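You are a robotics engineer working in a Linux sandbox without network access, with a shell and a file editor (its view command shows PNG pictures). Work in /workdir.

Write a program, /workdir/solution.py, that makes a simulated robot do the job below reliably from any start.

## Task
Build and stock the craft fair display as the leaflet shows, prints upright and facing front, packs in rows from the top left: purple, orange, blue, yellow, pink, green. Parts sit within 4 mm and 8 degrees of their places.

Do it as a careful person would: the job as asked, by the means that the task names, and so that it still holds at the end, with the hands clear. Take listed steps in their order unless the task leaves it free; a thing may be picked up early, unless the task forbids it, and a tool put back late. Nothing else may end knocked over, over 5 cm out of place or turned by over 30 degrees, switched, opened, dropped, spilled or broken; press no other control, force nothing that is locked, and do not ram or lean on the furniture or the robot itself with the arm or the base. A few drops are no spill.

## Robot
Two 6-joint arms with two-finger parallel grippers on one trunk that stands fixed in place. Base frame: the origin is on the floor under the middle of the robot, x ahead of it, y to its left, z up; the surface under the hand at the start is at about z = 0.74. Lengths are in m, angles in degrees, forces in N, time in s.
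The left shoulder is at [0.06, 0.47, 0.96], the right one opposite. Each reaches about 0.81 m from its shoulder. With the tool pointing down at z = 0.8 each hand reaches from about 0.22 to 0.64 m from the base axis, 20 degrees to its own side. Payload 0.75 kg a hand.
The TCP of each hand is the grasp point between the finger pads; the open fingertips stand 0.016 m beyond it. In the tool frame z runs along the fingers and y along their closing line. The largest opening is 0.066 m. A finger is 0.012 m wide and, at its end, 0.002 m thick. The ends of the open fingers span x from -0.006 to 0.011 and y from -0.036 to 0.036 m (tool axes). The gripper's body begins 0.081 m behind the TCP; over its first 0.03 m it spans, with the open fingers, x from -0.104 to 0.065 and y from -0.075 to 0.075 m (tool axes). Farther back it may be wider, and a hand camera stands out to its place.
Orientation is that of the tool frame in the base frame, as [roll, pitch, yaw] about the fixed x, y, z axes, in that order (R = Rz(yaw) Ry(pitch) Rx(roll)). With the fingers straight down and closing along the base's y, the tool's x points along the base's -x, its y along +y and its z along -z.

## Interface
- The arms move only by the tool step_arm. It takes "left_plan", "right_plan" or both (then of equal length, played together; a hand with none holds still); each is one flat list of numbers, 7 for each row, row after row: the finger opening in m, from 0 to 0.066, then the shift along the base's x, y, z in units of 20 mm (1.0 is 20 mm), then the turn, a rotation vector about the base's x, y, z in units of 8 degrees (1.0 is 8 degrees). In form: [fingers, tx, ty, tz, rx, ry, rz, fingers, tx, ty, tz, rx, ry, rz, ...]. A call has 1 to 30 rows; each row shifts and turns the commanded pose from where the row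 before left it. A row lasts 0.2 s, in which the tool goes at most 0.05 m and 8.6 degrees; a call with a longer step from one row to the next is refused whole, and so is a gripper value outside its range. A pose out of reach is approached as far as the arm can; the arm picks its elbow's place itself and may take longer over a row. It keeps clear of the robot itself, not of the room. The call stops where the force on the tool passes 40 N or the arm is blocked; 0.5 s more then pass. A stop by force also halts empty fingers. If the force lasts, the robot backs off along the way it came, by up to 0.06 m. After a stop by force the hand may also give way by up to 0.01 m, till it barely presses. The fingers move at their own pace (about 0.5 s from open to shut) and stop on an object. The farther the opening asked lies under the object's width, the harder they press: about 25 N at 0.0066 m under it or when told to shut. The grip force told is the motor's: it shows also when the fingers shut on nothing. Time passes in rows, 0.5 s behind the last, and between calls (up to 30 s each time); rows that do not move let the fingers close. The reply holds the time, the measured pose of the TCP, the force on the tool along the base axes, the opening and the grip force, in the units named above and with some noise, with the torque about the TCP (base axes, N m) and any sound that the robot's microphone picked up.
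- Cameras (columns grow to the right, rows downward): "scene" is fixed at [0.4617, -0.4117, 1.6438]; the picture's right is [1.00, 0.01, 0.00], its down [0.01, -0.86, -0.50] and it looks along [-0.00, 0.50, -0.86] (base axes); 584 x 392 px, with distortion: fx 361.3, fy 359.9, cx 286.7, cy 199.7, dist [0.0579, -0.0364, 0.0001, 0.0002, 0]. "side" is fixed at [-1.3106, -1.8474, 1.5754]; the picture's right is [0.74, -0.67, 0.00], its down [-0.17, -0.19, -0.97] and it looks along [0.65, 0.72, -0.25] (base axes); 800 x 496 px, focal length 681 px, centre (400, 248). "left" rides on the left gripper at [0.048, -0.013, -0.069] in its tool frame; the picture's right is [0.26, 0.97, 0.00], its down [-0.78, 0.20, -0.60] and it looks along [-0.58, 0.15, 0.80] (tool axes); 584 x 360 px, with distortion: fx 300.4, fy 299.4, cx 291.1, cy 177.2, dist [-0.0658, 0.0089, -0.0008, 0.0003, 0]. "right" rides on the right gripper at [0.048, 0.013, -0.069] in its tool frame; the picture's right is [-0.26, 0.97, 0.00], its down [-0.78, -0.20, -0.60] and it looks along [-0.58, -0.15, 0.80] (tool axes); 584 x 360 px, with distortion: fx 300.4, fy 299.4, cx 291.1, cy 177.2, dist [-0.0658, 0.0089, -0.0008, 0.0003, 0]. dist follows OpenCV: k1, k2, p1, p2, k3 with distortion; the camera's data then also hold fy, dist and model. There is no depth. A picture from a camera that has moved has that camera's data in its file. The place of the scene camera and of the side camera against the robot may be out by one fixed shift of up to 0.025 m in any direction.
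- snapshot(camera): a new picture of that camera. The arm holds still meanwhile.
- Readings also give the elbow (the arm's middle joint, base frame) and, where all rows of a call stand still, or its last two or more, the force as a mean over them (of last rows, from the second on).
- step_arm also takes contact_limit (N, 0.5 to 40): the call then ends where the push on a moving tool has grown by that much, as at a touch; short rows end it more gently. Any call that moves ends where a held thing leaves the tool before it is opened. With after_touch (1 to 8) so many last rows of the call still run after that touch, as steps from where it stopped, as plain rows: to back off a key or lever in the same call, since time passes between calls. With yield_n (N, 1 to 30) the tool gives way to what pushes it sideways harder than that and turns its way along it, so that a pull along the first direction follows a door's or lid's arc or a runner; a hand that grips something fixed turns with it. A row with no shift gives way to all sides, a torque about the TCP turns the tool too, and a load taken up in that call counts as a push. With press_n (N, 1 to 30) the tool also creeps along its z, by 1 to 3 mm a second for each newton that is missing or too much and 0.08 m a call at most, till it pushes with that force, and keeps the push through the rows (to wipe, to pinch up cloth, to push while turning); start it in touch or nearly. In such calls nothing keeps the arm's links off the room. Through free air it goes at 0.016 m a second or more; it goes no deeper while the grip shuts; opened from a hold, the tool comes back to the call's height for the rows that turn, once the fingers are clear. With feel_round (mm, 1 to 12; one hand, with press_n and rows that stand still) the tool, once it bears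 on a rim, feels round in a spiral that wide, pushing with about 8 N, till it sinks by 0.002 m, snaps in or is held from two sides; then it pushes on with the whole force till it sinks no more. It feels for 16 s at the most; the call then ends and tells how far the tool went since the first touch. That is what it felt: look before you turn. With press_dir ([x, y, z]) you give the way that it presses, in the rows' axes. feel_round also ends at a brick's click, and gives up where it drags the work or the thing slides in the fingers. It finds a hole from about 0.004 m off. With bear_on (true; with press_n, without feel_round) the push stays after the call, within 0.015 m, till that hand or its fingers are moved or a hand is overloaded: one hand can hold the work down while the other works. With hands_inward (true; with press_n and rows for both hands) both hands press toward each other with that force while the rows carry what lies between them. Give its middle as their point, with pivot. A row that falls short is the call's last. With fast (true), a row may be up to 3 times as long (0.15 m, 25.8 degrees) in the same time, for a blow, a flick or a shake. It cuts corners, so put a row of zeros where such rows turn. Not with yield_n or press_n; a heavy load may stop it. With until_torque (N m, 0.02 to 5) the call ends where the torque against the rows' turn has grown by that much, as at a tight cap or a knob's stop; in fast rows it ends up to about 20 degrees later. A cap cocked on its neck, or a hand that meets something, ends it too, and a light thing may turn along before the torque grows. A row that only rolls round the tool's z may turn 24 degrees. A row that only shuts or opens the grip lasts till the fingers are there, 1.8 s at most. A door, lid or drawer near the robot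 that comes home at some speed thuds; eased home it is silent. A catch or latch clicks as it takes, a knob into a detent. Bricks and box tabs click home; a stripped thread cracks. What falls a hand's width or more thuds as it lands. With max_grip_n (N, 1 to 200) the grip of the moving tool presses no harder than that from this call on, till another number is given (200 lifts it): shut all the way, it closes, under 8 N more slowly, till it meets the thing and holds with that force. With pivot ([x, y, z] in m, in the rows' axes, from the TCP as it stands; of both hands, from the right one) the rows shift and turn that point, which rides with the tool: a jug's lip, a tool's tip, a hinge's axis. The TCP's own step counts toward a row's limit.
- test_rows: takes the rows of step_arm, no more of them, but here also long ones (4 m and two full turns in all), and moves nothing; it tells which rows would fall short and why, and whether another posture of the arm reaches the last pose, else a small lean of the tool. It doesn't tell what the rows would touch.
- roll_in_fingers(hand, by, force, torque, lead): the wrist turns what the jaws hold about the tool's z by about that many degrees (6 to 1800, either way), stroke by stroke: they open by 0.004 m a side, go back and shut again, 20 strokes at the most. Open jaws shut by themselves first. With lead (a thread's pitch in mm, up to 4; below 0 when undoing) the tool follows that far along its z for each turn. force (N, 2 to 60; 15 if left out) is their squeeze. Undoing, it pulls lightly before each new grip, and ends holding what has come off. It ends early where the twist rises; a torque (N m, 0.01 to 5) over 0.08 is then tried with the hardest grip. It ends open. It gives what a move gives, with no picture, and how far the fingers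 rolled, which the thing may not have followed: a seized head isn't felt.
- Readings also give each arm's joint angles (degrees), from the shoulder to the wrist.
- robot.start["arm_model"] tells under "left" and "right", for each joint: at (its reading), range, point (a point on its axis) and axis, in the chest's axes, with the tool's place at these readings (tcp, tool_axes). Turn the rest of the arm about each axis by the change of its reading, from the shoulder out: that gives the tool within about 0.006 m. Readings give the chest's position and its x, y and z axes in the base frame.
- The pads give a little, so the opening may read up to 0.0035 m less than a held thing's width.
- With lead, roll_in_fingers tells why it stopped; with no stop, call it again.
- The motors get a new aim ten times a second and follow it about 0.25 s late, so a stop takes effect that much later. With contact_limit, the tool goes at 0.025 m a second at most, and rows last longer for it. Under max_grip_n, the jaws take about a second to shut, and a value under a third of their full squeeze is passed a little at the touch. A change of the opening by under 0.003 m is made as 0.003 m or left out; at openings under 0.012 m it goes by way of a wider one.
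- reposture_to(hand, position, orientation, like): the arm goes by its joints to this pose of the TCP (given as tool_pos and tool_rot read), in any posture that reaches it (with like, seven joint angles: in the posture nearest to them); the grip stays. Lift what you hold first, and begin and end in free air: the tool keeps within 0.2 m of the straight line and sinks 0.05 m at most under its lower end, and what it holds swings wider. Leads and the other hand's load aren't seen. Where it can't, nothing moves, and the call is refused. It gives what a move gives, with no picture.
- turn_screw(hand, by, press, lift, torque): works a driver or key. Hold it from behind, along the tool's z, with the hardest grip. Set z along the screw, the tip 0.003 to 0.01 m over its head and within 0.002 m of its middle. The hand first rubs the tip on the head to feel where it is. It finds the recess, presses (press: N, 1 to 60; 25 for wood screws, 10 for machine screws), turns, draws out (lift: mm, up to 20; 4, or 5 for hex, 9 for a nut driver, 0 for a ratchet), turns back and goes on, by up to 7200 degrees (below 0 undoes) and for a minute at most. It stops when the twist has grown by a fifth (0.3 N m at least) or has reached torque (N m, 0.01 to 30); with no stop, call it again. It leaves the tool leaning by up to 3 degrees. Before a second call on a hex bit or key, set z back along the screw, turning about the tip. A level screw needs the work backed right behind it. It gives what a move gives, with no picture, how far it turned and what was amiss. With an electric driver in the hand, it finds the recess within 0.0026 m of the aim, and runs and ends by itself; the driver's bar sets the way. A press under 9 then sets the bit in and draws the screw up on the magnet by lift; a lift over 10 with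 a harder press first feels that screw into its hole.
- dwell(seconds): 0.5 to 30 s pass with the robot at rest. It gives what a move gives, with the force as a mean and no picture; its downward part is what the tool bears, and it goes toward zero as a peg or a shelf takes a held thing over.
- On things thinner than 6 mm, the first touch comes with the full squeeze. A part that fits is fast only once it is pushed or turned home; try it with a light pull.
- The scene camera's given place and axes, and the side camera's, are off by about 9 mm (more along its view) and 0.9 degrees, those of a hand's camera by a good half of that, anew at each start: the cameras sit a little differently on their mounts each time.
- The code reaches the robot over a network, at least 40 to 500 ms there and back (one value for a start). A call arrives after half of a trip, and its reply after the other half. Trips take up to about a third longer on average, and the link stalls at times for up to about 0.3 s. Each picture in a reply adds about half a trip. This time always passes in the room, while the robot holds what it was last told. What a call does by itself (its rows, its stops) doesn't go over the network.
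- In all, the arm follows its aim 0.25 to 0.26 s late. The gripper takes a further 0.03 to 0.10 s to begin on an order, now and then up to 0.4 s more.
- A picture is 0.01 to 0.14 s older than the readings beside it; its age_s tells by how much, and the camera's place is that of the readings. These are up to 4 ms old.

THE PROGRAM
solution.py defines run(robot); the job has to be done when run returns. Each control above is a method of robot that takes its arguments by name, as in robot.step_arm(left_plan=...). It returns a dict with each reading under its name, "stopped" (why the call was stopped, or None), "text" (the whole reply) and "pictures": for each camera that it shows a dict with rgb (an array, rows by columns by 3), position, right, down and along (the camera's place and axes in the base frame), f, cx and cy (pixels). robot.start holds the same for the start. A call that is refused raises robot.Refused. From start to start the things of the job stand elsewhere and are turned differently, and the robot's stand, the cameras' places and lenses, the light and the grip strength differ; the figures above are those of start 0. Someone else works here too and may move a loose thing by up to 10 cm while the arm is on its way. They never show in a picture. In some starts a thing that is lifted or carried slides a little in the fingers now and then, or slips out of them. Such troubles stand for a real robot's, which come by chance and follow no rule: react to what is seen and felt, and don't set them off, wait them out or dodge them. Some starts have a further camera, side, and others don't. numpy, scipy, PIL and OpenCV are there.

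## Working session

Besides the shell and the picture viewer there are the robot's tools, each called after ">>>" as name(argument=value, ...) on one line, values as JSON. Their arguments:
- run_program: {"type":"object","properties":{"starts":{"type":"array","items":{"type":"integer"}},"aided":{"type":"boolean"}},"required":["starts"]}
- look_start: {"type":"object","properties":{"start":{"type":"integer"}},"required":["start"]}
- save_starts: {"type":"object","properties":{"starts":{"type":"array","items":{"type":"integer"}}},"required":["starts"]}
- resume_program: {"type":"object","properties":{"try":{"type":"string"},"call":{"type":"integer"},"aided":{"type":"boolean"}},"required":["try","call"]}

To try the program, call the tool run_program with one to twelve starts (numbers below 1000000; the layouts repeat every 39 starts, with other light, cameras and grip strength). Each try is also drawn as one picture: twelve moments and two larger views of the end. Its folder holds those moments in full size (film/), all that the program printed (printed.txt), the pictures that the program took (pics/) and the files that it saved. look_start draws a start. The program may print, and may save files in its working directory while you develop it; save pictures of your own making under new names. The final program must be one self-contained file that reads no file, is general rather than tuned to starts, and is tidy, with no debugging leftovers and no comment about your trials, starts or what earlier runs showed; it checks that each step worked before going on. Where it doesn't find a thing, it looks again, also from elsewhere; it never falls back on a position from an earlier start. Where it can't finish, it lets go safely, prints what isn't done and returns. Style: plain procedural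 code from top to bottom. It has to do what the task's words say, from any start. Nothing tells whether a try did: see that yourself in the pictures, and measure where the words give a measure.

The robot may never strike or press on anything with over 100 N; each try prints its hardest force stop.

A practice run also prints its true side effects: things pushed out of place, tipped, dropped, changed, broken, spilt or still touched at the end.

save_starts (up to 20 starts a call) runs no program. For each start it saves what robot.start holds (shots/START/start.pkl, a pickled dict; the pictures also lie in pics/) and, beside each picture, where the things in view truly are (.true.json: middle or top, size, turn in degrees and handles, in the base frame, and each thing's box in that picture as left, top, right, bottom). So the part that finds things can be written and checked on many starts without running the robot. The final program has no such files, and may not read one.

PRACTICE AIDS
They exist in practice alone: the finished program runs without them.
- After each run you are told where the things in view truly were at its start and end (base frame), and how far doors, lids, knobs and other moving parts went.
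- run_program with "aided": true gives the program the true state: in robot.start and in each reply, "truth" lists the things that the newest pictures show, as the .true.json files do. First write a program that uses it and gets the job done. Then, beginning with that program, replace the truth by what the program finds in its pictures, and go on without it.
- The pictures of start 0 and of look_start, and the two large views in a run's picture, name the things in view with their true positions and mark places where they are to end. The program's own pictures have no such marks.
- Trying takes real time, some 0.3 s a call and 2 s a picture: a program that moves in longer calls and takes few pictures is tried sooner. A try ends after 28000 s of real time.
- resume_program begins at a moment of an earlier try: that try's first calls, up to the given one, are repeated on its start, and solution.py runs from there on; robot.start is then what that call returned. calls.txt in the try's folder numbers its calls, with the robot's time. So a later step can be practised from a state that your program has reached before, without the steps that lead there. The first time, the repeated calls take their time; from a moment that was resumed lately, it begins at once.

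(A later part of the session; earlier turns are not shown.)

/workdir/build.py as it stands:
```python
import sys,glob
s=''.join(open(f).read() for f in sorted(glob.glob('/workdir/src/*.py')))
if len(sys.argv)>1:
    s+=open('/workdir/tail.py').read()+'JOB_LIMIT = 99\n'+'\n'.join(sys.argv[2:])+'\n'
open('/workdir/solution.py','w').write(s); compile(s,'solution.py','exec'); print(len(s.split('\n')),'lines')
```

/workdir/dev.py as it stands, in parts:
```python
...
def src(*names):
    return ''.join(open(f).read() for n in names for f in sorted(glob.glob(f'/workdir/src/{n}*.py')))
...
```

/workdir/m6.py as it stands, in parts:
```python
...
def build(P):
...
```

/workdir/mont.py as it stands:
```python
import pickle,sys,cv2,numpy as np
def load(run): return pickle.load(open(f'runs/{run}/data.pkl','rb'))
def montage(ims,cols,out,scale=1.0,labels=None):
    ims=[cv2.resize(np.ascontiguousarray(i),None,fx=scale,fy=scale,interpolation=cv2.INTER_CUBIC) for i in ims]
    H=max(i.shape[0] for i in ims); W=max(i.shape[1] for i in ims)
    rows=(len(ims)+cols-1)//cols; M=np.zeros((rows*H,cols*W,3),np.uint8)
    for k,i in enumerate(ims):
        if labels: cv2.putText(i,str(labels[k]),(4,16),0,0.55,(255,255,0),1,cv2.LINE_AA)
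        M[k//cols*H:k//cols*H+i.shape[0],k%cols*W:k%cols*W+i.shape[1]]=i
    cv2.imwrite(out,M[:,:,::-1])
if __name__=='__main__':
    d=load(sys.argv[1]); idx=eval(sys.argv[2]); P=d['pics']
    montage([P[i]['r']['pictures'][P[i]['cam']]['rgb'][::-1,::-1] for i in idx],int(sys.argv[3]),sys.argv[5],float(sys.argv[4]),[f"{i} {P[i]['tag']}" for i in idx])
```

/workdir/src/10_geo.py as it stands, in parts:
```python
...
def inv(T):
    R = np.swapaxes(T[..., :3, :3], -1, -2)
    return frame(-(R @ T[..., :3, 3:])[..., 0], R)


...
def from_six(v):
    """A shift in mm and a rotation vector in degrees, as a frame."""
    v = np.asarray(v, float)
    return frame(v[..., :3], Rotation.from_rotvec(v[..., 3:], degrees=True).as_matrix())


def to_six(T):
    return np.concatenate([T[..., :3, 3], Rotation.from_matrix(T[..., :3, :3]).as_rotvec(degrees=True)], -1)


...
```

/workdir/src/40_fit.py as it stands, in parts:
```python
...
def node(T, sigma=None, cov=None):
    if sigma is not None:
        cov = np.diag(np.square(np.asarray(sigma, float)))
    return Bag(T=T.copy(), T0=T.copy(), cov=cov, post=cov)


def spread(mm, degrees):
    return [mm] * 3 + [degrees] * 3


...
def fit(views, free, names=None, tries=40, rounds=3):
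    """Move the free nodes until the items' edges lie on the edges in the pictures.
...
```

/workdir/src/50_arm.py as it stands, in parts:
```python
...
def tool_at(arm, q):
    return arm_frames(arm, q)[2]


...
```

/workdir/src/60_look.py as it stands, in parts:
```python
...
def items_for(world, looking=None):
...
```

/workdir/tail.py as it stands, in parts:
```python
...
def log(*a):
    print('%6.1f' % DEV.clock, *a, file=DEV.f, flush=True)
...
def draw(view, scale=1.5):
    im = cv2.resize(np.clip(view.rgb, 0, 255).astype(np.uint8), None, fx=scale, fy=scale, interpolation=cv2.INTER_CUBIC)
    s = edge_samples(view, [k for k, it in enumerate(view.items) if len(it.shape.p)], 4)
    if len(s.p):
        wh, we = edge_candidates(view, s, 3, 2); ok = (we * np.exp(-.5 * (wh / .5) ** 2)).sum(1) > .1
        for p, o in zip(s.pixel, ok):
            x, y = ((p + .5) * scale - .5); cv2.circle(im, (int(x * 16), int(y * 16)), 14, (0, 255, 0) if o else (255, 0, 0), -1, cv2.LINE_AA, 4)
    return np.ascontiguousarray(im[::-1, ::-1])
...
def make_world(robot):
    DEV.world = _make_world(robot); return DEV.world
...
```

```bash
cd /workdir && cut -c1-200 runs/010_start0/log.txt | head -130
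```

```text
   4.2     play n1 l 9 at [ 483.9  380.3 1162.9] miss [1.6 0.1 0. ] dq [-0.44  0.34 -0.37  1.18  0.14 -1.11] w 66.1 F [ 5.3 -2.5  2.3]
   4.2     play n1 r 11 at [ 483.6 -379.7 1164.6] miss [1.3 0.5 1.7] dq [-0.59  0.39 -0.79  1.9   0.63 -1.97] w 66.1 F [6.2 0.7 3. ]
   5.7     play n4 l 2 at [ 482.7  379.2 1163.6] miss [ 0.4 -1.   0.7] dq [-0.01  0.08 -0.16  0.41 -0.02 -0.62] w 36.1 F [ 6.4 -0.5  3.5]
   5.7     play n4 r 2 at [ 482.6 -380.7 1163.5] miss [ 0.3 -0.5  0.6] dq [-0.12 -0.   -0.06  0.17 -0.04 -0.13] w 36.1 F [5.4 0.4 3.5]
  10.0     play n8 l 14 at [-92.4 208.  197.5] miss [-1.4  2.7  1.1] dq [-0.07  0.16 -0.43 -0.21  1.4   0.28] w 66.1 F [-0.1  0.5  1.3]
  10.0     play n8 r 14 at [-142.8 -105.2  237.4] miss [ -6.5  -3.4 -11.5] dq [ 1.04 -0.32  1.54 -3.72 -1.2   4.02] w 66.1 F [-3.2 -4.7  0.6]
  10.0   look#0 n9 0.1s known 0.94/424 l [ 1.  16.5  4.4  1.6 -0.9  2.2]
  10.0   look#1 n10 0.2s known 0.94/513 r [-16.1  18.7  -5.5  -2.6   0.6   2.4]
  12.7     play n11 l 6 at [-135.5  314.8  234.9] miss [ 1.9 -1.9  3.3] dq [-0.01 -0.75 -0.19  0.09 -0.64 -0.72] w 66.1 F [ 5.  -1.9 -1.5]
  12.7     play n11 r 6 at [ -86.6 -201.6  252.5] miss [-1.7  2.2 -0.4] dq [ 0.12  0.54 -0.77  0.42  0.9  -1.06] w 66.1 F [-4.9 -4.4 -1.8]
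  12.7   look#2 n12 0.1s known 0.96/260 l [ 0.2  1.1  0.3 -0.2  0.  -0.2]
  12.7   look#3 n13 0.2s known 0.89/745 r [ 1.7 -3.5  0.1  0.7  1.  -0.3]
  14.9     play n14 l 4 at [-168.5  257.1  209.8] miss [-2.7  2.2  0.2] dq [ 0.   -0.74  0.67  0.07 -0.04  0.13] w 66.1 F [ 4.  -4.  -0.4]
  14.9     play n14 r 4 at [ -94.1 -116.9  266.7] miss [ 1.9  1.9 -1.2] dq [ 0.12  0.38 -0.42 -0.33 -0.38  0.78] w 66.1 F [-0.9 -1.8 -0.1]
  14.9   look#4 n15 0.1s known 0.98/278 l [-0.7  0.7 -0.6  0.  -0.1  0. ]
  14.9   look#5 n16 0.1s known 0.93/544 r [ 0.1 -0.6 -0.  -0.  -0.1  0. ]
  14.9 DO_JOB left side real 26
  14.9 PICK_UP side 1 right cost 13.5 w6 p[-26   0  42] a[ 0.87  0.   -0.5 ] c[0.5  0.   0.87] real 27
  24.4     play n18 r 37 at [ -68.2 -214.5   72.7] miss [-1.7 -9.6 -0.1] dq [-0.42 -1.01  0.27  4.42 -0.08 -4.7 ] w 66.1 F [0.9 1.5 1.7]
  24.4   look#6 n19 0.1s known 0.89/481 r [ 0.4 -1.3 -0.6 -0.   0.1  0. ]
  24.4        side 1 stored 0.81/57 at [  15.2 -205.1    3.    -0.1   -0.2   -0. ] moved [ 0.2 -0.1 -0.  -0.1 -0.2 -0. ] sd [0.5 0.2 0.3 0.3 0.4 0.2]
  26.7     play n20 r 4 at [ -44.5 -205.5   58.7] miss [-0.4 -0.5 -0.7] dq [ 0.    0.02 -0.06  0.47 -0.04 -0.43] w 18.5 F [-3.3 -4.5  2.7]
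  28.3     play n21 r 4 at [ -22.1 -205.4   45. ] miss [-1.4 -0.3 -1.1] dq [ 0.08 -0.05  0.16  0.31 -0.11  0.18] w 18.5 F [-3.7 -5.   4.1]
  29.7     play n22 r 2 at [ -21.1 -205.    45. ] miss [ 1.   0.4 -0. ] dq [-0.04  0.18 -0.14 -0.44  0.12 -0.11] w 5.3 F [-2.1 -3.2  3.5]
  31.5     play n23 r 5 at [ -19.8 -205.1   78.3] miss [ 1.3 -0.1 -2.6] dq [-0.14  0.46 -0.41  0.19 -0.06 -0.37] w 5.3 F [ 2.8  5.3 -4.8]
  31.5 HAND_OVER w6 p[10  0 66] a[ 0.  0. -1.] c[-1.  0. -0.] at [ -48. -118.  136.  -29.  -15.    6.] real 49
  35.7     play n24 l 17 at [-71.2 -55.6 227.8] miss [ -0.4  -0.1 -19. ] dq [ 0.6   1.51  0.74 -2.1  -0.85  2.39] w 66.1 F [-4.4  5.  -0.6]
  35.7     play n24 r 6 at [ -94.5 -101.4  169.8] miss [0.3 2.6 6.4] dq [ 0.21  0.53 -0.82 -1.8   1.3   1.22] w 5.3 F [-0.6 -2.3  1.2]
  35.7   look#7 n26 0.1s known 0.96/591 l [-1.5  0.1 -0.2 -0.  -0.2 -0. ] r [ 0.7 -0.3 -0.5 -0.1 -0.1 -0. ]
  35.7        side 1 held 0.86/177 at [ -45.3 -114.2  145.6  -28.8  -17.7    4.9] moved [ 2.2  0.2  0.8 -0.1 -0.2 -0.1] sd [0.3 0.1 0.5 0.1 0.4 0.1] slip [ 2.1 -0.1  1.7 -0.   0.2 -0. ]
  37.8     play n27 l 3 at [-63.8 -66.1 233.5] miss [ 0.2 -1.1 -0.5] dq [ 0.14 -0.02  0.31 -0.25 -0.78  0.36] w 17.6 F [-3.   3.4  1.1]
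  39.4     play n28 l 4 at [-56.9 -76.4 211.9] miss [-1.3  1.1  0.3] dq [-0.01 -0.35  0.52  0.2  -0.18 -0.1 ] w 17.6 F [-4.3  5.4 -0.8]
  41.2     play n29 l 2 at [-55.6 -77.2 212.3] miss [ 1.3 -0.8  0.4] dq [-0.04  0.32 -0.64 -0.08  0.45  0.18] w 5.0 F [-4.2  5.8  0.8]
  42.6     play n30 r 2 at [ -93.7 -101.4  171. ] miss [0.1 0.2 0.4] dq [-0.01 -0.04  0.09 -0.19 -0.06  0.15] w 18.2 F [-1.6 -4.2  1.9]
  44.1     play n31 r 4 at [-129.2  -97.8  177.5] miss [ 1.7  0.1 -0.2] dq [-0.16  0.21 -0.09 -0.45 -0.    0.24] w 18.2 F [ 3.2  9.2 -4.3]
  44.1 PUT_IN left w6 p[ 9  0 67] a[-0.01  0.   -1.  ] c[-1.    0.    0.01] real 68
  48.6     play n32 l 7 at [ 12.4  87.2 110.1] miss [-0.8  2.2  2. ] dq [-0.51 -0.24  0.05  0.95  0.58 -0.85] w 5.0 F [-7.1  4.2  1.1]
  48.6     play n32 r 17 at [-60.  -14.6 127.3] miss [-2.4 -1.3 -5.6] dq [-0.12 -0.91  1.5   1.24 -1.85 -0.63] w 66.1 F [-2.2 -5.4  2.3]
  48.6   look#8 n34 0.1s known 0.99/501 r [-0.6 -1.7  0.2  0.  -0.2  0. ] l [ 0.4  0.   0.4 -0.1  0.   0.1]
  48.6        side 1 held 0.88/260 at [-3.4 86.6 34.4 -0.3  1.2 -0.1] moved [-1.5  0.2  0.3  0.2  0.4 -0. ] sd [0.2 0.1 0.3 0.1 0.2 0.1] slip [ 0.1 -0.1  0.6 -0.1  0.1 -0. ]
  50.3     play n35 l 3 at [13.7 83.2 95.4] miss [-0.2 -1.9  0.8] dq [ 0.25 -0.2   0.2  -0.18 -0.44 -0.08] w 5.0 F [1.4 0.  3.1]
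  51.3     play n36 l 1 at [13.  85.5 93.9] miss [-0.9  0.3 -0.7] dq [-0.    0.05  0.04  0.07  0.16  0.27] w 5.0 F [-7.2  4.6  0. ]
  52.3     play n37 l 1 at [14.9 85.3 94.4] miss [ 1.   0.2 -0.2] dq [-0.    0.23 -0.38 -0.2   0.22  0.06] w 5.0 F [-7.4  4.8  0.6]
  54.1     play n38 l 5 at [14.5 83.1 85.7] miss [ 0.6 -2.   9.1] dq [ 0.07 -0.82 -0.3   0.22  0.55 -0.07] w 5.0 F [-2.2  1.3 14.7]
  54.1   look#9 n40 0.1s known 0.99/500 r [-0.7 -1.5 -0.4  0.1 -0.1 -0.1] l [-0.9  1.5  2.9 -0.  -0.   0. ]
  54.1        side 1 held 0.85/169 at [ 0.7 85.6  8.4  1.3  0.3 -0.1] moved [-0.4  3.2 -1.5  1.7  0.6  0. ] sd [0.3 0.1 0.4 0.2 0.3 0.1] slip [ 0.7 -0.3 -0.6 -1.8  0.8 -0.1]
  55.8     play n41 l 3 at [13.7 85.8 97.5] miss [-1.7  1.2 -2.8] dq [-0.05  0.21  0.19  0.09  0.2   0.09] w 5.0 F [ 1.3 -0.8 -0.2]
  55.8   look#10 n43 0.1s known 0.98/481 r [-0.9 -1.3 -0.1 -0.  -0.1 -0. ] l [ 0.6 -0.2  0.7  0.   0.2  0.1]
  55.8        side 1 held 0.88/252 at [-0.8 85.3 21.  -0.1  0.1  0.1] moved [ 1.  -1.8 -2.2 -1.6 -0.7 -0. ] sd [0.2 0.1 0.3 0.1 0.2 0.1] slip [-0.1 -0.1  0.8 -0.2 -0.1 -0.1]
  57.0     play n44 l 1 at [15.4 82.2 96.7] miss [ 1.7 -2.9  1.9] dq [ 0.16 -0.26  0.11  0.02 -0.87 -0.02] w 5.0 F [-0.6  1.   0.9]
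  58.0     play n45 l 1 at [12.1 86.3 94.2] miss [-1.7  1.2 -0.5] dq [ 0.    0.06 -0.   -0.06  0.56  0.05] w 5.0 F [-6.6  4.9 -0.7]
  59.0     play n46 l 1 at [15.3 84.3 94.6] miss [ 1.6 -0.8 -0.2] dq [ 0.01  0.05 -0.05 -0.09 -0.46  0.08] w 5.0 F [-2.3  1.   0.3]
  60.0     play n47 l 1 at [13.2 85.4 94.3] miss [-0.5  0.3 -0.5] dq [-0.08  0.13 -0.14  0.23  0.31 -0.14] w 5.0 F [-2.8  1.5  0. ]
  61.8     play n48 l 5 at [13.9 84.8 80. ] miss [ 0.2 -0.3  3.2] dq [ 0.14 -0.26 -0.17 -0.34  0.35 -0.04] w 5.0 F [ 0.7 -0.7  2.2]
  61.8   look#11 n50 0.1s known 0.99/463 r [-1.  -1.3 -0.2 -0.1 -0.1 -0. ] l [-0.2 -0.   0.4 -0.   0.   0. ]
  61.8        side 1 held 0.83/175 at [ 0.4 85.1  4.2  0.2 -0.1 -0.3] moved [-0.1 -0.   0.   0.   0.1  0. ] sd [0.2 0.1 0.4 0.2 0.3 0.1] slip [ 0.1 -0.1  0.4 -0.2 -0.  -0.1]
  63.5     play n51 l 2 at [14.  84.8 78.9] miss [-0.1 -0.  -0.7] dq [-0.02  0.09 -0.02  0.09  0.01 -0.03] w 17.9 F [-2.   0.8  1.8]
  65.0     play n52 l 4 at [ 14.3  85.1 117.1] miss [0.3 0.4 0.1] dq [ 0.04  0.08 -0.17 -0.26  0.18  0.06] w 17.9 F [ 1.3 -0.9 -4.2]
  65.0   look#12 n54 0.1s known 0.97/507 r [-0.9 -1.4 -0.1 -0.1 -0.1 -0. ] l [-0.1 -0.  -0.1 -0.1 -0.   0. ]
  65.0        side 1 placed 0.87/255 at [ 0.3 84.8  3.2 -0.1  0.  -0.3] moved [-0.1 -0.3 -1.  -0.3  0.2 -0. ] sd [0.2 0.2 0.3 0.1 0.2 0.1]
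  65.0 DO_JOB right side real 109
  65.0 PICK_UP side 2 right cost 5.2 w6 p[10  0 66] a[ 0.71  0.   -0.71] c[0.71 0.   0.71] real 109
  68.2     play n55 r 10 at [ -18.2 -255.   112.5] miss [ 3.4 -2.1  2.4] dq [ 0.16  0.61 -1.47  0.99  2.52 -1.01] w 66.1 F [ 3.8  6.1 -4.4]
  68.2   look#13 n56 0.1s known 0.93/644 r [-1.3 -0.7 -0.3  0.  -0.2  0.1]
  68.2        side 2 stored 0.88/89 at [  15.1 -253.     2.9    0.1   -0.1    0. ] moved [ 0.1 -0.  -0.1  0.1 -0.1  0. ] sd [0.3 0.2 0.3 0.2 0.4 0.1]
  70.2     play n57 r 4 at [  -7.5 -255.2   89.8] miss [-4.3 -2.  -1.9] dq [ 0.05 -0.45  0.89  0.68 -0.33 -0.83] w 18.2 F [-3.8 -3.   2.6]
  71.2     play n58 r 1 at [  -2.4 -253.9   92.1] miss [ 0.8 -0.7  0.4] dq [-0.11 -0.05  0.06 -0.28 -0.06  0.3 ] w 18.2 F [-4.3 -3.9  2.2]
  72.7     play n59 r 4 at [  15.  -252.2   72.2] miss [-0.9  0.9 -0.4] dq [ 0.14  0.02  0.08 -0.24 -0.04  0.09] w 18.2 F [-4.2 -4.1  2. ]
  74.1     play n60 r 2 at [  15.9 -252.2   72.3] miss [ 0.8 -0.   0.1] dq [-0.04  0.09 -0.14 -0.09  0.06  0.15] w 5.0 F [-5.  -4.5  4.9]
  75.9     play n61 r 5 at [  17.7 -253.5  107.1] miss [ 1.8 -1.3 -1.3] dq [-0.18  0.35 -0.44  0.36  0.31 -0.2 ] w 5.0 F [ 0.5  0.3 -4.9]
  75.9 PUT_IN right w6 p[10  0 66] a[ 0.71  0.   -0.71] c[0.71 0.   0.71] real 123
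  80.2     play n62 l 16 at [-101.6   51.3  124.1] miss [ 2.9 -1.6  3.7] dq [-0.6   0.14 -0.99  1.74  1.02 -1.69] w 66.1 F [ 1.3 -0.9  3. ]
  80.2     play n62 r 8 at [  8.1 -87.6 102.8] miss [ 7.2 -2.6  1.3] dq [-0.15  1.22 -1.76 -2.15  1.12  1.87] w 5.0 F [-5.  -8.5  2.3]
  80.2   look#14 n64 0.1s known 0.92/865 l [-1.2 -0.8 -0.2  0.2 -0.   0. ] r [-1.3 -0.4 -0.1 -0.1 -0.2  0.1]
  80.2        side 2 held 0.85/208 at [ 10.4 -87.6  33.3  -0.2  -1.8  -1.9] moved [ 1.   0.1 -0.2 -0.1  0.1 -0.2] sd [0.1 0.  0.2 0.1 0.2 0.1] slip [ 2.2  0.1  0.8 -0.2 -0.  -0. ]
  82.0     play n65 r 3 at [ -2.6 -85.5  84.5] miss [-1.4 -0.6 -3.2] dq [ 0.05  0.16  0.13  0.24  0.12 -0.01] w 5.0 F [ 6.9 12.  -3.9]
  83.0     play n66 r 1 at [ -0.9 -83.3  89.7] miss [0.3 1.6 2. ] dq [ 0.04 -0.25  0.28 -0.35 -0.56  0.26] w 5.0 F [ 5.4 10.3 -4.7]
  83.9     play n67 r 1 at [ -1.7 -85.9  87.7] miss [-0.6 -1.   0.1] dq [ 0.04 -0.3   0.65 -0.36 -0.14  0.48] w 5.0 F [-3.1 -5.4  0.8]
  85.7     play n68 r 5 at [ -0.2 -81.6  82.8] miss [ 1.   3.3 13.2] dq [ 0.19 -0.85 -0.43 -0.45  0.36 -0.75] w 5.0 F [ -6.4 -10.7   9.3]
  85.7   look#15 n70 0.1s known 0.89/753 l [-0.5 -0.2 -0.3  0.   0.  -0. ] r [-1.  -1.2 -0.4  0.1 -0.2 -0. ]
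  85.7        side 2 held 0.80/201 at [ -0.1 -81.3  13.8  -0.7   0.1   0.6] moved [-2.3  0.3 -0.3 -0.8  1.1  0. ] sd [0.1 0.1 0.2 0.1 0.2 0.1] slip [ 2.2  0.1  0.9 -0.8 -0.9 -0.5]
  87.2     play n71 r 2 at [ -0.1 -81.2  90.2] miss [ 1.1 -0.7 -4.4] dq [-0.16  1.08 -1.64  0.93  1.01 -1.12] w 5.0 F [ 0.9  2.2 -4.8]
  87.2   look#16 n73 0.1s known 0.92/787 l [-0.2 -0.  -0.   0.1 -0.  -0. ] r [-0.7 -0.8 -0.6  0.  -0.1 -0. ]
  87.2        side 2 held 0.81/218 at [ -0.9 -81.3  21.6  -0.8   0.9   0.3] moved [-1.1  1.4 -0.1  0.4  0.2  0. ] sd [0.1 0.  0.2 0.1 0.2 0.1] slip [ 2.1  0.1  0.9 -0.5 -1.  -0.2]
  88.5     play n74 r 1 at [ -1.4 -85.1  88.9] miss [-0.2 -0.2  1.3] dq [-0.01 -0.6   1.09 -0.54 -0.8   0.54] w 5.0 F [ 6.1 13.  -4.4]
  90.3     play n75 r 5 at [ -0.3 -84.   82.6] miss [ 1.   0.9 13. ] dq [ 0.04 -1.47  0.78 -0.55 -0.16  0.11] w 5.0 F [ -6.1 -10.7   7. ]
  90.3   look#17 n77 0.1s known 0.89/744 l [-0.1  0.  -0.   0.1 -0.  -0. ] r [-0.9 -1.3 -0.4  0.  -0.1 -0.1]
  90.3        side 2 held 0.83/205 at [ -0.1 -82.3  13.8   0.4   0.1   0.5] moved [-2.   1.1 -0.2 -0.2  0.9  0.3] sd [0.1 0.1 0.2 0.1 0.2 0.1] slip [ 2.2  0.1  0.9 -0.4 -1.8 -0.4]
  91.8     play n78 r 2 at [ -1.3 -83.8  94.5] miss [-0.  -1.1  0.1] dq [-0.09 -0.3   0.5   0.07 -0.19  0.08] w 5.0 F [ 2.8  3.4 -5.3]
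  91.8   look#18 n80 0.1s known 0.90/795 l [-0.2  0.  -0.   0.1  0.  -0. ] r [-0.6 -1.1 -0.3  0.  -0.1 -0. ]
  91.8        side 2 held 0.83/224 at [ -1.  -82.1  26.    0.6   0.4   0.5] moved [-0.8  1.3 -0.2  0.2  0.1 -0.1] sd [0.1 0.  0.2 0.1 0.2 0.1] slip [ 2.2  0.1  0.9 -0.3 -1.9 -0.2]
  93.3     play n81 r 2 at [ -1.9 -82.9  92.4] miss [-0.6  2.   5. ] dq [ 0.15 -0.43  0.03 -0.11 -0.06 -0.28] w 5.0 F [-3.1 -8.2  2.3]
  94.3     play n82 r 1 at [ -2.2 -84.2  88.2] miss [-0.8  0.7  0.8] dq [ 0.16  0.17 -0.47  0.02  0.52  0.23] w 5.0 F [-4.  -7.4  1.1]
  95.3     play n83 r 1 at [ -2.7 -84.   85.4] miss [-1.4  0.9 -2. ] dq [ 0.13  0.13  0.09  0.01 -0.13  0.37] w 5.0 F [ 3.9  9.8 -2.9]
  96.2     play n84 r 1 at [ -0.7 -86.1  85.6] miss [ 0.6 -1.2 -1.8] dq [-0.16  0.06  0.1   0.28 -0.1  -0.26] w 5.0 F [ 4.2  7.3 -5. ]
  98.0     play n85 r 5 at [  0.7 -83.3  80.9] miss [ 2.   1.6 11.5] dq [ 0.09 -0.69 -0.39 -0.64  0.47 -1.02] w 5.0 F [ -6.9 -10.8   8.3]
  98.0   look#19 n87 0.1s known 0.89/748 l [-0.2  0.1  0.2  0.  -0.  -0. ] r [-0.8 -0.8 -0.4  0.1 -0.1  0. ]
  98.0        side 2 held 0.81/201 at [  1.3 -84.8  12.3  -2.    0.    0.3] moved [-2.  -0.9 -0.2 -1.5  1.1 -0.3] sd [0.1 0.1 0.2 0.1 0.2 0.1] slip [ 2.2  0.1  1.  -1.7 -2.8 -1.1]
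  99.5     play n88 r 2 at [  0.5 -82.8  91.2] miss [ 0.6 -0.3 -3.1] dq [-0.05  0.66 -0.82  0.28  0.46 -0.78] w 5.0 F [ 1.2  1.6 -5. ]
  99.5   look#20 n90 0.1s known 0.93/789 l [-0.3  0.1  0.1  0.  -0.  -0. ] r [-0.6 -0.9 -0.4 -0.1 -0.1  0. ]
  99.5        side 2 held 0.79/218 at [  0.8 -83.3  22.8  -1.1   0.3   0.5] moved [-0.8  2.5 -0.   1.5  0.   0.2] sd [0.1 0.  0.2 0.1 0.2 0.1] slip [ 2.2  0.1  0.9 -0.6 -2.7 -0.2]
 100.8     play n91 r 1 at [ -1.6 -85.1  88.6] miss [-0.2 -0.2  1.3] dq [-0.02 -0.45  0.68 -0.16 -0.45  0.24] w 5.0 F [ 8.1 14.3 -5.2]
 102.6     play n92 r 5 at [ -0.2 -82.6  81.9] miss [ 1.2  2.3 12.6] dq [ 0.1  -1.15  0.29 -0.68 -0.11  0.07] w 5.0 F [-4.2 -5.4  6.4]
 102.6   look#21 n94 0.1s known 0.89/731 l [-0.3  0.1  0.1  0.1  0.  -0. ] r [-0.6 -1.1 -0.5  0.  -0.2  0. ]
 102.6        side 2 held 0.84/206 at [  0.3 -81.9  13.7  -0.3   0.1   0.3] moved [-2.1  0.1  0.1 -0.9  1.1 -0. ] sd [0.1 0.1 0.2 0.1 0.2 0.1] slip [ 2.2  0.1  0.9 -1.2 -3.7 -0.8]
 104.1     play n95 r 2 at [ -0.2 -83.4  90.8] miss [ 0.8 -1.9 -3.2] dq [-0.14  0.21  0.16 -0.05 -0.03  0.24] w 5.0 F [ 0.2  1.5 -3.9]
 104.1 SETBACK in put_in the side 2 does not go in
 104.1 SETBACK in do_job the side 2 does not go in
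 104.1 DO_JOB right side real 170
 104.1 PUT_IN right w6 p[ 8  0 65] a[ 0.75  0.02 -0.66] c[ 0.66 -0.01  0.75] real 170
 106.2     play n96 l 5 at [-64.4  62.1 112.7] miss [-2.1  0.  -0.5] dq [-0.06  0.1  -0.25  0.78  0.96 -1.01] w 66.1 F [-3.6  3.4  1.3]
 106.2     play n96 r 2 at [ -1.7 -83.3 102.8] miss [-0.3  1.7  2.8] dq [ 0.1  -0.18 -0.06 -0.13 -0.14  0.18] w 5.0 F [ 6.7 11.6 -4.3]
 106.2   look#22 n98 0.1s known 0.90/794 l [-0.3  0.   0.4  0.1 -0.1 -0. ] r [-0.7 -1.1 -0.4 -0.1 -0.1  0. ]
 106.2        side 2 held 0.82/228 at [ -0.9 -80.6  34.6   1.4  -0.1   0.2] moved [-0.9  2.3 -0.2  1.   0.1  0.1] sd [0.1 0.  0.2 0.1 0.1 0.1] slip [ 2.3  0.1  0.9 -0.4 -3.7 -0.1]
 107.9     play n99 r 3 at [ -1.  -86.6  92.1] miss [ 0.4 -1.6  5.2] dq [-0.03 -0.89  1.   -0.64 -0.17  0.79] w 5.0 F [-1.  -1.7  1.4]
 109.0     play n100 r 1 at [ -1.6 -85.   84.8] miss [-0.2  0.  -2.2] dq [-0.01  0.39 -0.52  0.45  0.3  -0.29] w 5.0 F [ -4.5 -10.5   1.6]
 110.5     play n101 r 4 at [ -0.7 -84.5  70.9] miss [0.7 0.5 2. ] dq [ 0.03 -0.23  0.36 -0.72 -0.33 -0.14] w 5.0 F [0.  2.3 6. ]
 110.5   look#23 n103 0.1s known 0.88/697 l [-0.2  0.3 -0.2  0.1 -0.1  0.1] r [-0.6 -0.7 -0.4  0.  -0.1 -0. ]
 110.5        side 2 held 0.81/201 at [ -0.1 -85.1   2.7  -1.2   0.1   0.2] moved [-1.5 -0.2 -0.3 -0.8  0.7 -0.4] sd [0.1 0.1 0.2 0.1 0.1 0.1] slip [ 2.2  0.1  1.  -1.4 -4.2 -0.4]
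 112.2     play n104 r 2 at [ -1.5 -84.8  69.6] miss [-0.1 -1.  -1.1] dq [-0.09 -0.12  0.34  0.19 -0.18  0.31] w 17.9 F [-0.5 -1.8  3.1]
 113.8     play n105 r 4 at [-30.2 -83.3  94. ] miss [-0.1  1.9 -0.6] dq [ 0.08  0.36 -0.58  0.12  0.04 -0.81] w 17.9 F [ 5.7 10.8 -3.8]
 113.8   look#24 n107 0.1s known 0.89/781 l [-0.2  0.4 -0.1  0.1 -0.1 -0. ] r [-0.6 -0.8 -0.4 -0.  -0.1 -0. ]
 113.8        side 2 placed 0.87/212 at [ -0.1 -84.8   2.8   0.1   0.1   0.1] moved [ 0.   0.3  0.1  1.3 -0.1 -0.1] sd [0.2 0.2 0.2 0.2 0.1 0.1]
 123.5     play n109 l 12 at [-125.   302.5  352.8] miss [4.  4.7 5.9] dq [ 0.22 -0.53 -0.43 -1.89 -0.88  1.98] w 66.1 F [ 1.9 -0.6 -2.6]
 123.5     play n109 r 38 at [-131.4 -515.7  351.6] miss [-1.9 -8.5  3.4] dq [-0.63 -2.08  1.5  -1.28 -1.69  1.88] w 17.9 F [5.5 0.9 3. ]
 123.5 left errors [ 0.11  0.04 -0.61  1.71  1.36 -2.73  0.   -0.04  0.03  0.36 -0.06  0.    0.    0.   -0.    0.01  0.   -0.  ] tip [-0.78 -0.    0.33  0.03 -0.1   0.01] mount [ 0.69 -2.7  -0.86 -0.2
 123.5 right errors [-1.07  0.16 -0.31  4.51 -0.5  -2.8   0.   -0.19  0.11 -0.09  0.21  0.   -0.   -0.    0.    0.   -0.    0.  ] tip [-0.23  0.36  0.61  0.14  0.06 -0.01] mount [-0.09 -2.46 13.74  0.
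```

View /workdir/runs/010_start0/film.png

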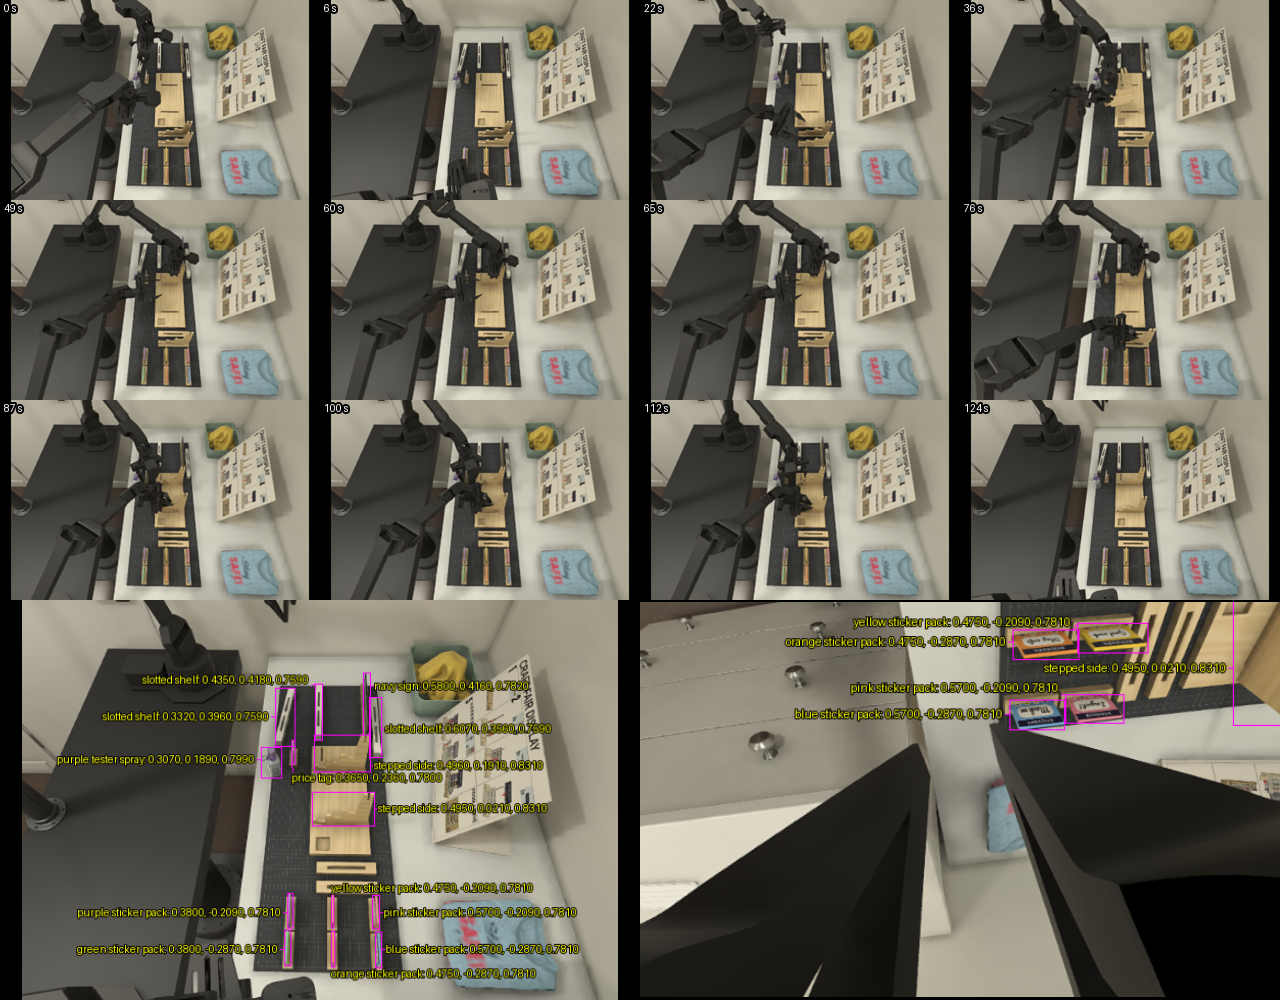

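```bash
cd /workdir
cat > rl.py <<'EOF'
# helpers for logged runs
exec(open('/workdir/dev.py').read()); exec(src('10','20','30','40','50','60','70','8','90'))
import os
if os.path.exists('/tmp/kinds.pkl') and os.path.getmtime('/tmp/kinds.pkl')>os.path.getmtime('/workdir/src/30_kit.py'): K=pickle.load(open('/tmp/kinds.pkl','rb'))
else: K=part_kinds(); pickle.dump(K,open('/tmp/kinds.pkl','wb'))
part_kinds=lambda:K
ST=pickle.load(open('/workdir/shots/0/start.pkl','rb'))
def run_dir(r): return sorted(glob.glob(f'/workdir/runs/{r}*'))[0]
def data(r): return pickle.load(open(run_dir(r)+'/data.pkl','rb'))
def world_at(d,k,when='after'):
    s=pickle.loads(d['looks'][k][when]); w=make_world(Bag(start=ST))
    for p,sp in zip(w.parts,s['parts']): vars(p).update(sp)
    for a,sa in zip(w.arms,s['arms']): vars(a).update(sa); a.part=next((p for p in w.parts if p.name==sa['part']),None)
    return w
def pic_view(d,i,w):
    n,name,png,lens,q,width=d['pics'][i]; arm=w.arms[name=='right']
    v=Bag(rgb=cv2.imdecode(png,cv2.IMREAD_COLOR).astype(np.float32),lens=lens,chain=[arm.node,arm.mount],arm=arm,q=q,width=width); v.items=items_for(w,arm); return v
def look_views(d,k,when='after'):
    w=world_at(d,k,when); return w,[pic_view(d,i,w) for i in d['looks'][k]['pics']]
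if __name__=='__main__' and sys.argv[0].endswith('rl.py'):
    d=data(sys.argv[1]); ims=[];lab=[]
    for k in eval(sys.argv[2]):
        w,vs=look_views(d,k,sys.argv[5] if len(sys.argv)>5 else 'after')
        for v in vs: ims.append(draw(v,float(sys.argv[4]) if len(sys.argv)>4 else 1.3)); lab.append(f'{k} {v.arm.name}')
    montage(ims,int(sys.argv[3]),'/workdir/v/m.png',1,lab)
EOF
cat > c1.py <<'EOF'
exec(open('rl.py').read())
from scipy.optimize import least_squares
for r in sys.argv[1:]:
  d=data(r); M={'left':[],'right':[]}
  for k,L in enumerate(d['looks']):
    w,vs=look_views(d,k)
    for v in vs:
        a=v.arm; cam=node(a.node.T@a.mount.T,spread(3,.6)); v.chain=[cam]
        m=fit([v],[cam],set(w.fixtures),30,4)
        F=np.array(d['calls'][L['n']-len(vs)-1][2].get(a.name+'_ft_force',[0,0,0]))
        M[a.name].append((k,v.q,cam.T,cam.post,a,F))
  for name,ms in M.items():
    a=ms[-1][4]; base,mount=a.base,a.mount.T
    def res(p,raw=False):
        a.base=base@from_six(p[:6]); a.tip=from_six(p[6:12]); a.errors=np.zeros((3,6)); a.errors[:2]=p[12:24].reshape(2,6)
        out=[]
        for k,q,T,cov,_,F in ms:
            e=to_six(inv(T)@tool_at(a,q)@mount); out.append(e if raw else np.linalg.solve(np.linalg.cholesky(cov+np.diag(np.square(spread(.2,.05)))),e))
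        if raw: return np.array(out)
        return np.r_[np.concatenate(out),p/np.r_[18,18,5,.1,.1,1.5,spread(1.5,.3),1.5,1,1,3,2.5,3,.01,.3,.3,1,1,.01]]
    s=least_squares(res,np.r_[np.zeros(12),a.errors[:2].ravel()],loss='soft_l1')
    print(r,name,'board',to_six(a.shoulder@inv(a.base)),'tip',s.x[6:12],'err',s.x[12:18],s.x[18:], 'mount',to_six(inv(a.mount.T0)@mount))
    for (k,q,T,cov,_,F),e in zip(ms,res(s.x,True)): print(k,e,np.sqrt(np.diag(cov))[:3],F)
EOF
OMP_NUM_THREADS=1 python c1.py 010_start0; grep -n "look#\|side 2\|side 1" runs/010_start1/log.txt | cut -c1-200 | tail -22
```

```text
010_start0 left board [491.79 101.34 747.72   0.21  -0.14  -0.53] tip [-1.48 -0.2   2.73 -0.05 -0.08  0.02] err [-0.03  0.22 -0.83  1.56  1.46 -2.81] [-0.   -0.14  0.08  0.43  1.59  0.  ] mount [ 0.69 -2.7  -0.86 -0.24 -0.25 -0.26]
0 [-0.29  0.26  0.17  0.01 -0.02 -0.04] [0.66 0.4  0.25] [-0.1  0.5  1.3]
2 [ 0.01 -0.31 -0.06  0.    0.02 -0.04] [0.94 1.19 0.3 ] [ 5.  -1.9 -1.5]
4 [-0.04  0.68 -0.3   0.09  0.   -0.03] [1.07 0.8  0.59] [ 4.  -4.  -0.4]
7 [-1.53  0.48  0.25  0.13  0.18  0.15] [0.71 0.86 0.32] [-4.4  5.  -0.6]
8 [ 0.37  0.19  0.11  0.   -0.07 -0.02] [0.58 0.56 0.39] [-7.1  4.2  1.1]
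9 [-0.99 -1.13  0.86  0.31  0.27  0.08] [0.49 0.48 0.46] [-2.2  1.3 14.7]
10 [ 0.37  0.1  -0.31 -0.1  -0.1  -0.  ] [0.54 0.5  0.38] [ 1.3 -0.8 -0.2]
11 [ 0.02 -0.06 -0.31 -0.07 -0.08  0.01] [0.71 0.5  0.43] [ 0.7 -0.7  2.2]
12 [ 0.59 -0.51  0.41 -0.1  -0.11 -0.02] [1.36 0.82 1.63] [ 1.3 -0.9 -4.2]
14 [ 0.15  0.39 -0.02  0.02 -0.02 -0.02] [0.32 0.38 0.14] [ 1.3 -0.9  3. ]
15 [ 0.16 -0.33 -0.17 -0.03 -0.03 -0.  ] [0.33 0.4  0.14] [ 0.2 -1.4  2. ]
16 [-0.07 -0.12 -0.19  0.   -0.01 -0.01] [0.32 0.39 0.14] [-0.1  0.5  1.3]
17 [ 0.35 -0.5  -0.06 -0.06 -0.04  0.02] [0.34 0.41 0.14] [ 0.  -0.4  1.3]
18 [ 0.15 -0.07 -0.14  0.   -0.04  0.01] [0.32 0.38 0.14] [0.8 0.4 1.9]
19 [ 0.24 -0.23  0.07 -0.04 -0.01 -0.02] [0.33 0.41 0.14] [-0.7  0.2  2.4]
20 [ 0.19 -0.01  0.01 -0.   -0.02 -0.01] [0.32 0.38 0.14] [-0.8  0.2  1.4]
21 [ 0.33 -0.26  0.07 -0.05 -0.02 -0.01] [0.33 0.41 0.14] [-0.7  0.9  1. ]
22 [-0.91  1.02  0.93  0.1   0.07  0.04] [0.3  0.34 0.31] [-3.6  3.4  1.3]
23 [-0.28  0.3   0.21  0.04  0.09  0.  ] [0.31 0.37 0.25] [-4.4  3.   1.7]
24 [-0.46  0.62  0.39  0.07  0.1   0.01] [0.3  0.35 0.27] [-1.2  1.6  1.6]
010_start0 right board [487.67 116.75 745.84  -0.24   0.01   0.96] tip [ 0.02  0.61  1.08  0.12  0.01 -0.02] err [-0.5   0.06 -0.21  4.41 -0.46 -2.7 ] [-0.   -0.04  0.1   0.24  0.37  0.  ] mount [-0.09 -2.46 13.74  0.29 -0.51  0.36]
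1 [-0.12 -0.01  0.1  -0.    0.05  0.  ] [0.67 0.66 0.2 ] [0 0 0]
3 [-0.2  -0.39 -0.12 -0.09 -0.02  0.05] [0.67 0.57 0.23] [0 0 0]
5 [ 0.16 -0.31 -0.17 -0.04 -0.02  0.03] [0.86 0.71 0.33] [0 0 0]
6 [-0.11 -0.35 -0.08 -0.17 -0.02  0.03] [0.21 0.24 0.12] [0.9 1.5 1.7]
7 [ 0.08 -0.14  0.5  -0.1  -0.09  0.03] [2.37 1.19 0.76] [-0.6 -2.3  1.2]
8 [ 0.47 -0.18 -0.14 -0.01 -0.12  0.08] [0.49 0.38 0.2 ] [-2.2 -5.4  2.3]
9 [ 0.9  -0.32  0.15 -0.   -0.16  0.06] [0.47 0.37 0.19] [-2.8 -4.7  1.8]
10 [ 0.77  0.05 -0.25  0.   -0.23  0.  ] [0.49 0.38 0.2 ] [-2.2 -3.4  2. ]
11 [ 0.83  0.15 -0.18  0.03 -0.23 -0.02] [0.47 0.37 0.19] [-1.8 -3.1  1.7]
12 [ 0.72  0.1  -0.2   0.04 -0.23 -0.01] [0.47 0.38 0.19] [-1.1 -2.3  2.1]
13 [ 0.32 -0.59 -0.1  -0.14 -0.    0.03] [0.18 0.29 0.1 ] [ 3.8  6.1 -4.4]
14 [ 0.17  0.04 -0.08  0.01 -0.03 -0.06] [0.38 0.37 0.15] [-5.  -8.5  2.3]
15 [-0.3   0.46  0.    0.08  0.07 -0.02] [0.43 0.36 0.12] [ -6.4 -10.7   9.3]
16 [-0.    0.19  0.04  0.06  0.03 -0.06] [0.46 0.37 0.12] [ 0.9  2.2 -4.8]
17 [-0.37  0.23 -0.1   0.09  0.05 -0.  ] [0.45 0.36 0.13] [ -6.1 -10.7   7. ]
18 [-0.15  0.19 -0.07  0.05  0.   -0.03] [0.45 0.4  0.13] [ 2.8  3.4 -5.3]
19 [-0.14  0.28 -0.23  0.08  0.07 -0.01] [0.47 0.36 0.13] [ -6.9 -10.8   8.3]
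20 [-0.14  0.08 -0.12  0.05 -0.01 -0.04] [0.42 0.36 0.12] [ 1.2  1.6 -5. ]
21 [-0.29  0.25  0.1   0.06  0.08 -0.  ] [0.45 0.37 0.13] [-4.2 -5.4  6.4]
22 [ 0.15 -0.    0.04  0.02  0.01 -0.03] [0.45 0.4  0.16] [ 6.7 11.6 -4.3]
23 [-0.26  0.41 -0.02  0.1   0.11  0.01] [0.45 0.33 0.12] [0.  2.3 6. ]
24 [ 0.11 -0.03  0.11 -0.02 -0.03 -0.02] [0.4  0.37 0.11] [ 5.7 10.8 -3.8]
7:  12.7   look#0 n9 0.1s known 0.91/385 l [16.6 -2.6  2.1 -0.2  1.2 -2.3]
8:  12.7   look#1 n10 0.2s known 0.92/558 r [-15.2  -8.4  -3.3   0.7  -1.7  -1.8]
11:  16.1   look#2 n12 0.1s known 0.99/252 l [ 0.3  2.   0.6 -0.4 -0.1 -0.3]
12:  16.1   look#3 n13 0.2s known 0.92/507 r [-3.3  2.6 -1.2 -0.2 -0.6 -0.2]
15:  19.2   look#4 n15 0.1s known 0.98/283 l [-0.4  0.1 -0.6  0.1 -0.1  0. ]
16:  19.2   look#5 n16 0.2s known 0.90/724 r [-0.9 -1.8 -0.2  0.2 -0.3 -0.2]
18:  19.2 PICK_UP side 1 right cost 15.6 w6 p[10  0 54] a[ 0.87  0.   -0.5 ] c[0.5  0.   0.87] real 34
20:  24.0   look#6 n18 0.1s known 0.89/582 r [ 0.5 -2.3  0.1  0.2 -0.1  0. ]
21:  24.0        side 1 stored 0.86/76 at [  15.2 -205.     2.9    0.2   -0.1    0. ] moved [ 0.2  0.  -0.1  0.2 -0.1  0. ] sd [0.4 0.2 0.3 0.2 0.5 0.1]
29:  36.7   look#7 n25 0.2s known 0.92/931 l [ 0.3  0.4 -0.1 -0.2  0.  -0.1] r [ 0.8 -0.8 -0.4  0.1 -0.1  0. ]
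30:  36.7        side 1 held 0.86/220 at [ -71.3 -122.8   95.4  -25.5   -5.9   13.3] moved [ 1.2  0.6  1.3 -0.2 -0.1 -0.1] sd [0.2 0.1 0.3 0.1 0.2 0.1] slip [ 1.4  0.  -0.  -0.2  0.1 -0.2]
41:  51.6   look#8 n35 0.1s known 0.98/575 r [ 0.8 -0.7 -0.1  0.  -0.1  0.1] l [ 0.3  0.3  1.1  0.  -0.   0. ]
42:  51.6        side 1 held 0.79/153 at [-2.1 87.3 30.9 -0.3  0.5  0.3] moved [-0.7  0.4 -1.5  0.1  0.1 -0. ] sd [0.4 0.2 0.7 0.1 0.4 0.2] slip [ 1.2  0.  -3.3 -0.1 -0.  -0. ]
47:  58.2   look#9 n41 0.1s known 0.95/548 r [ 0.2 -1.1  0.   0.2 -0.1  0. ] l [ 0.1 -0.1 -0.   0.   0.1  0.1]
48:  58.2        side 1 held 0.88/114 at [ 1.1 84.9  2.2  0.3  0.1 -0.1] moved [-0.5  0.7 -0.   0.5  0.3 -0. ] sd [0.4 0.2 0.8 0.3 0.7 0.2] slip [ 1.   0.  -3.  -0.7  0.2 -0. ]
51:  62.5   look#10 n45 0.1s known 0.93/582 r [ 0.1 -1.1 -0.   0.1 -0.1  0. ] l [-0.2  0.  -0.1  0.  -0.   0. ]
52:  62.5        side 1 placed 0.85/187 at [ 1.1 84.7  2.7 -0.1 -0.2 -0. ] moved [-0.  -0.2  0.5 -0.3 -0.2  0. ] sd [0.6 0.2 0.4 0.1 0.3 0.1]
54:  62.5 PICK_UP side 2 right cost 3.6 w6 p[10  0 66] a[ 0.5   0.   -0.87] c[0.87 0.   0.5 ] real 99
56:  64.4   look#11 n47 0.1s known 0.91/326 r [-0.  -1.2  0.2  0.1 -0.2  0. ]
57:  64.4        side 2 stored 0.00/0 at [  15. -253.    3.    0.    0.    0.] moved [0. 0. 0. 0. 0. 0.] sd [0.6 0.6 0.3 1.5 1.5 0.8]
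58:  64.4 SETBACK in pick_up the side 2 is not where it was
59:  64.4 SETBACK in do_job the side 2 is not where it was
```

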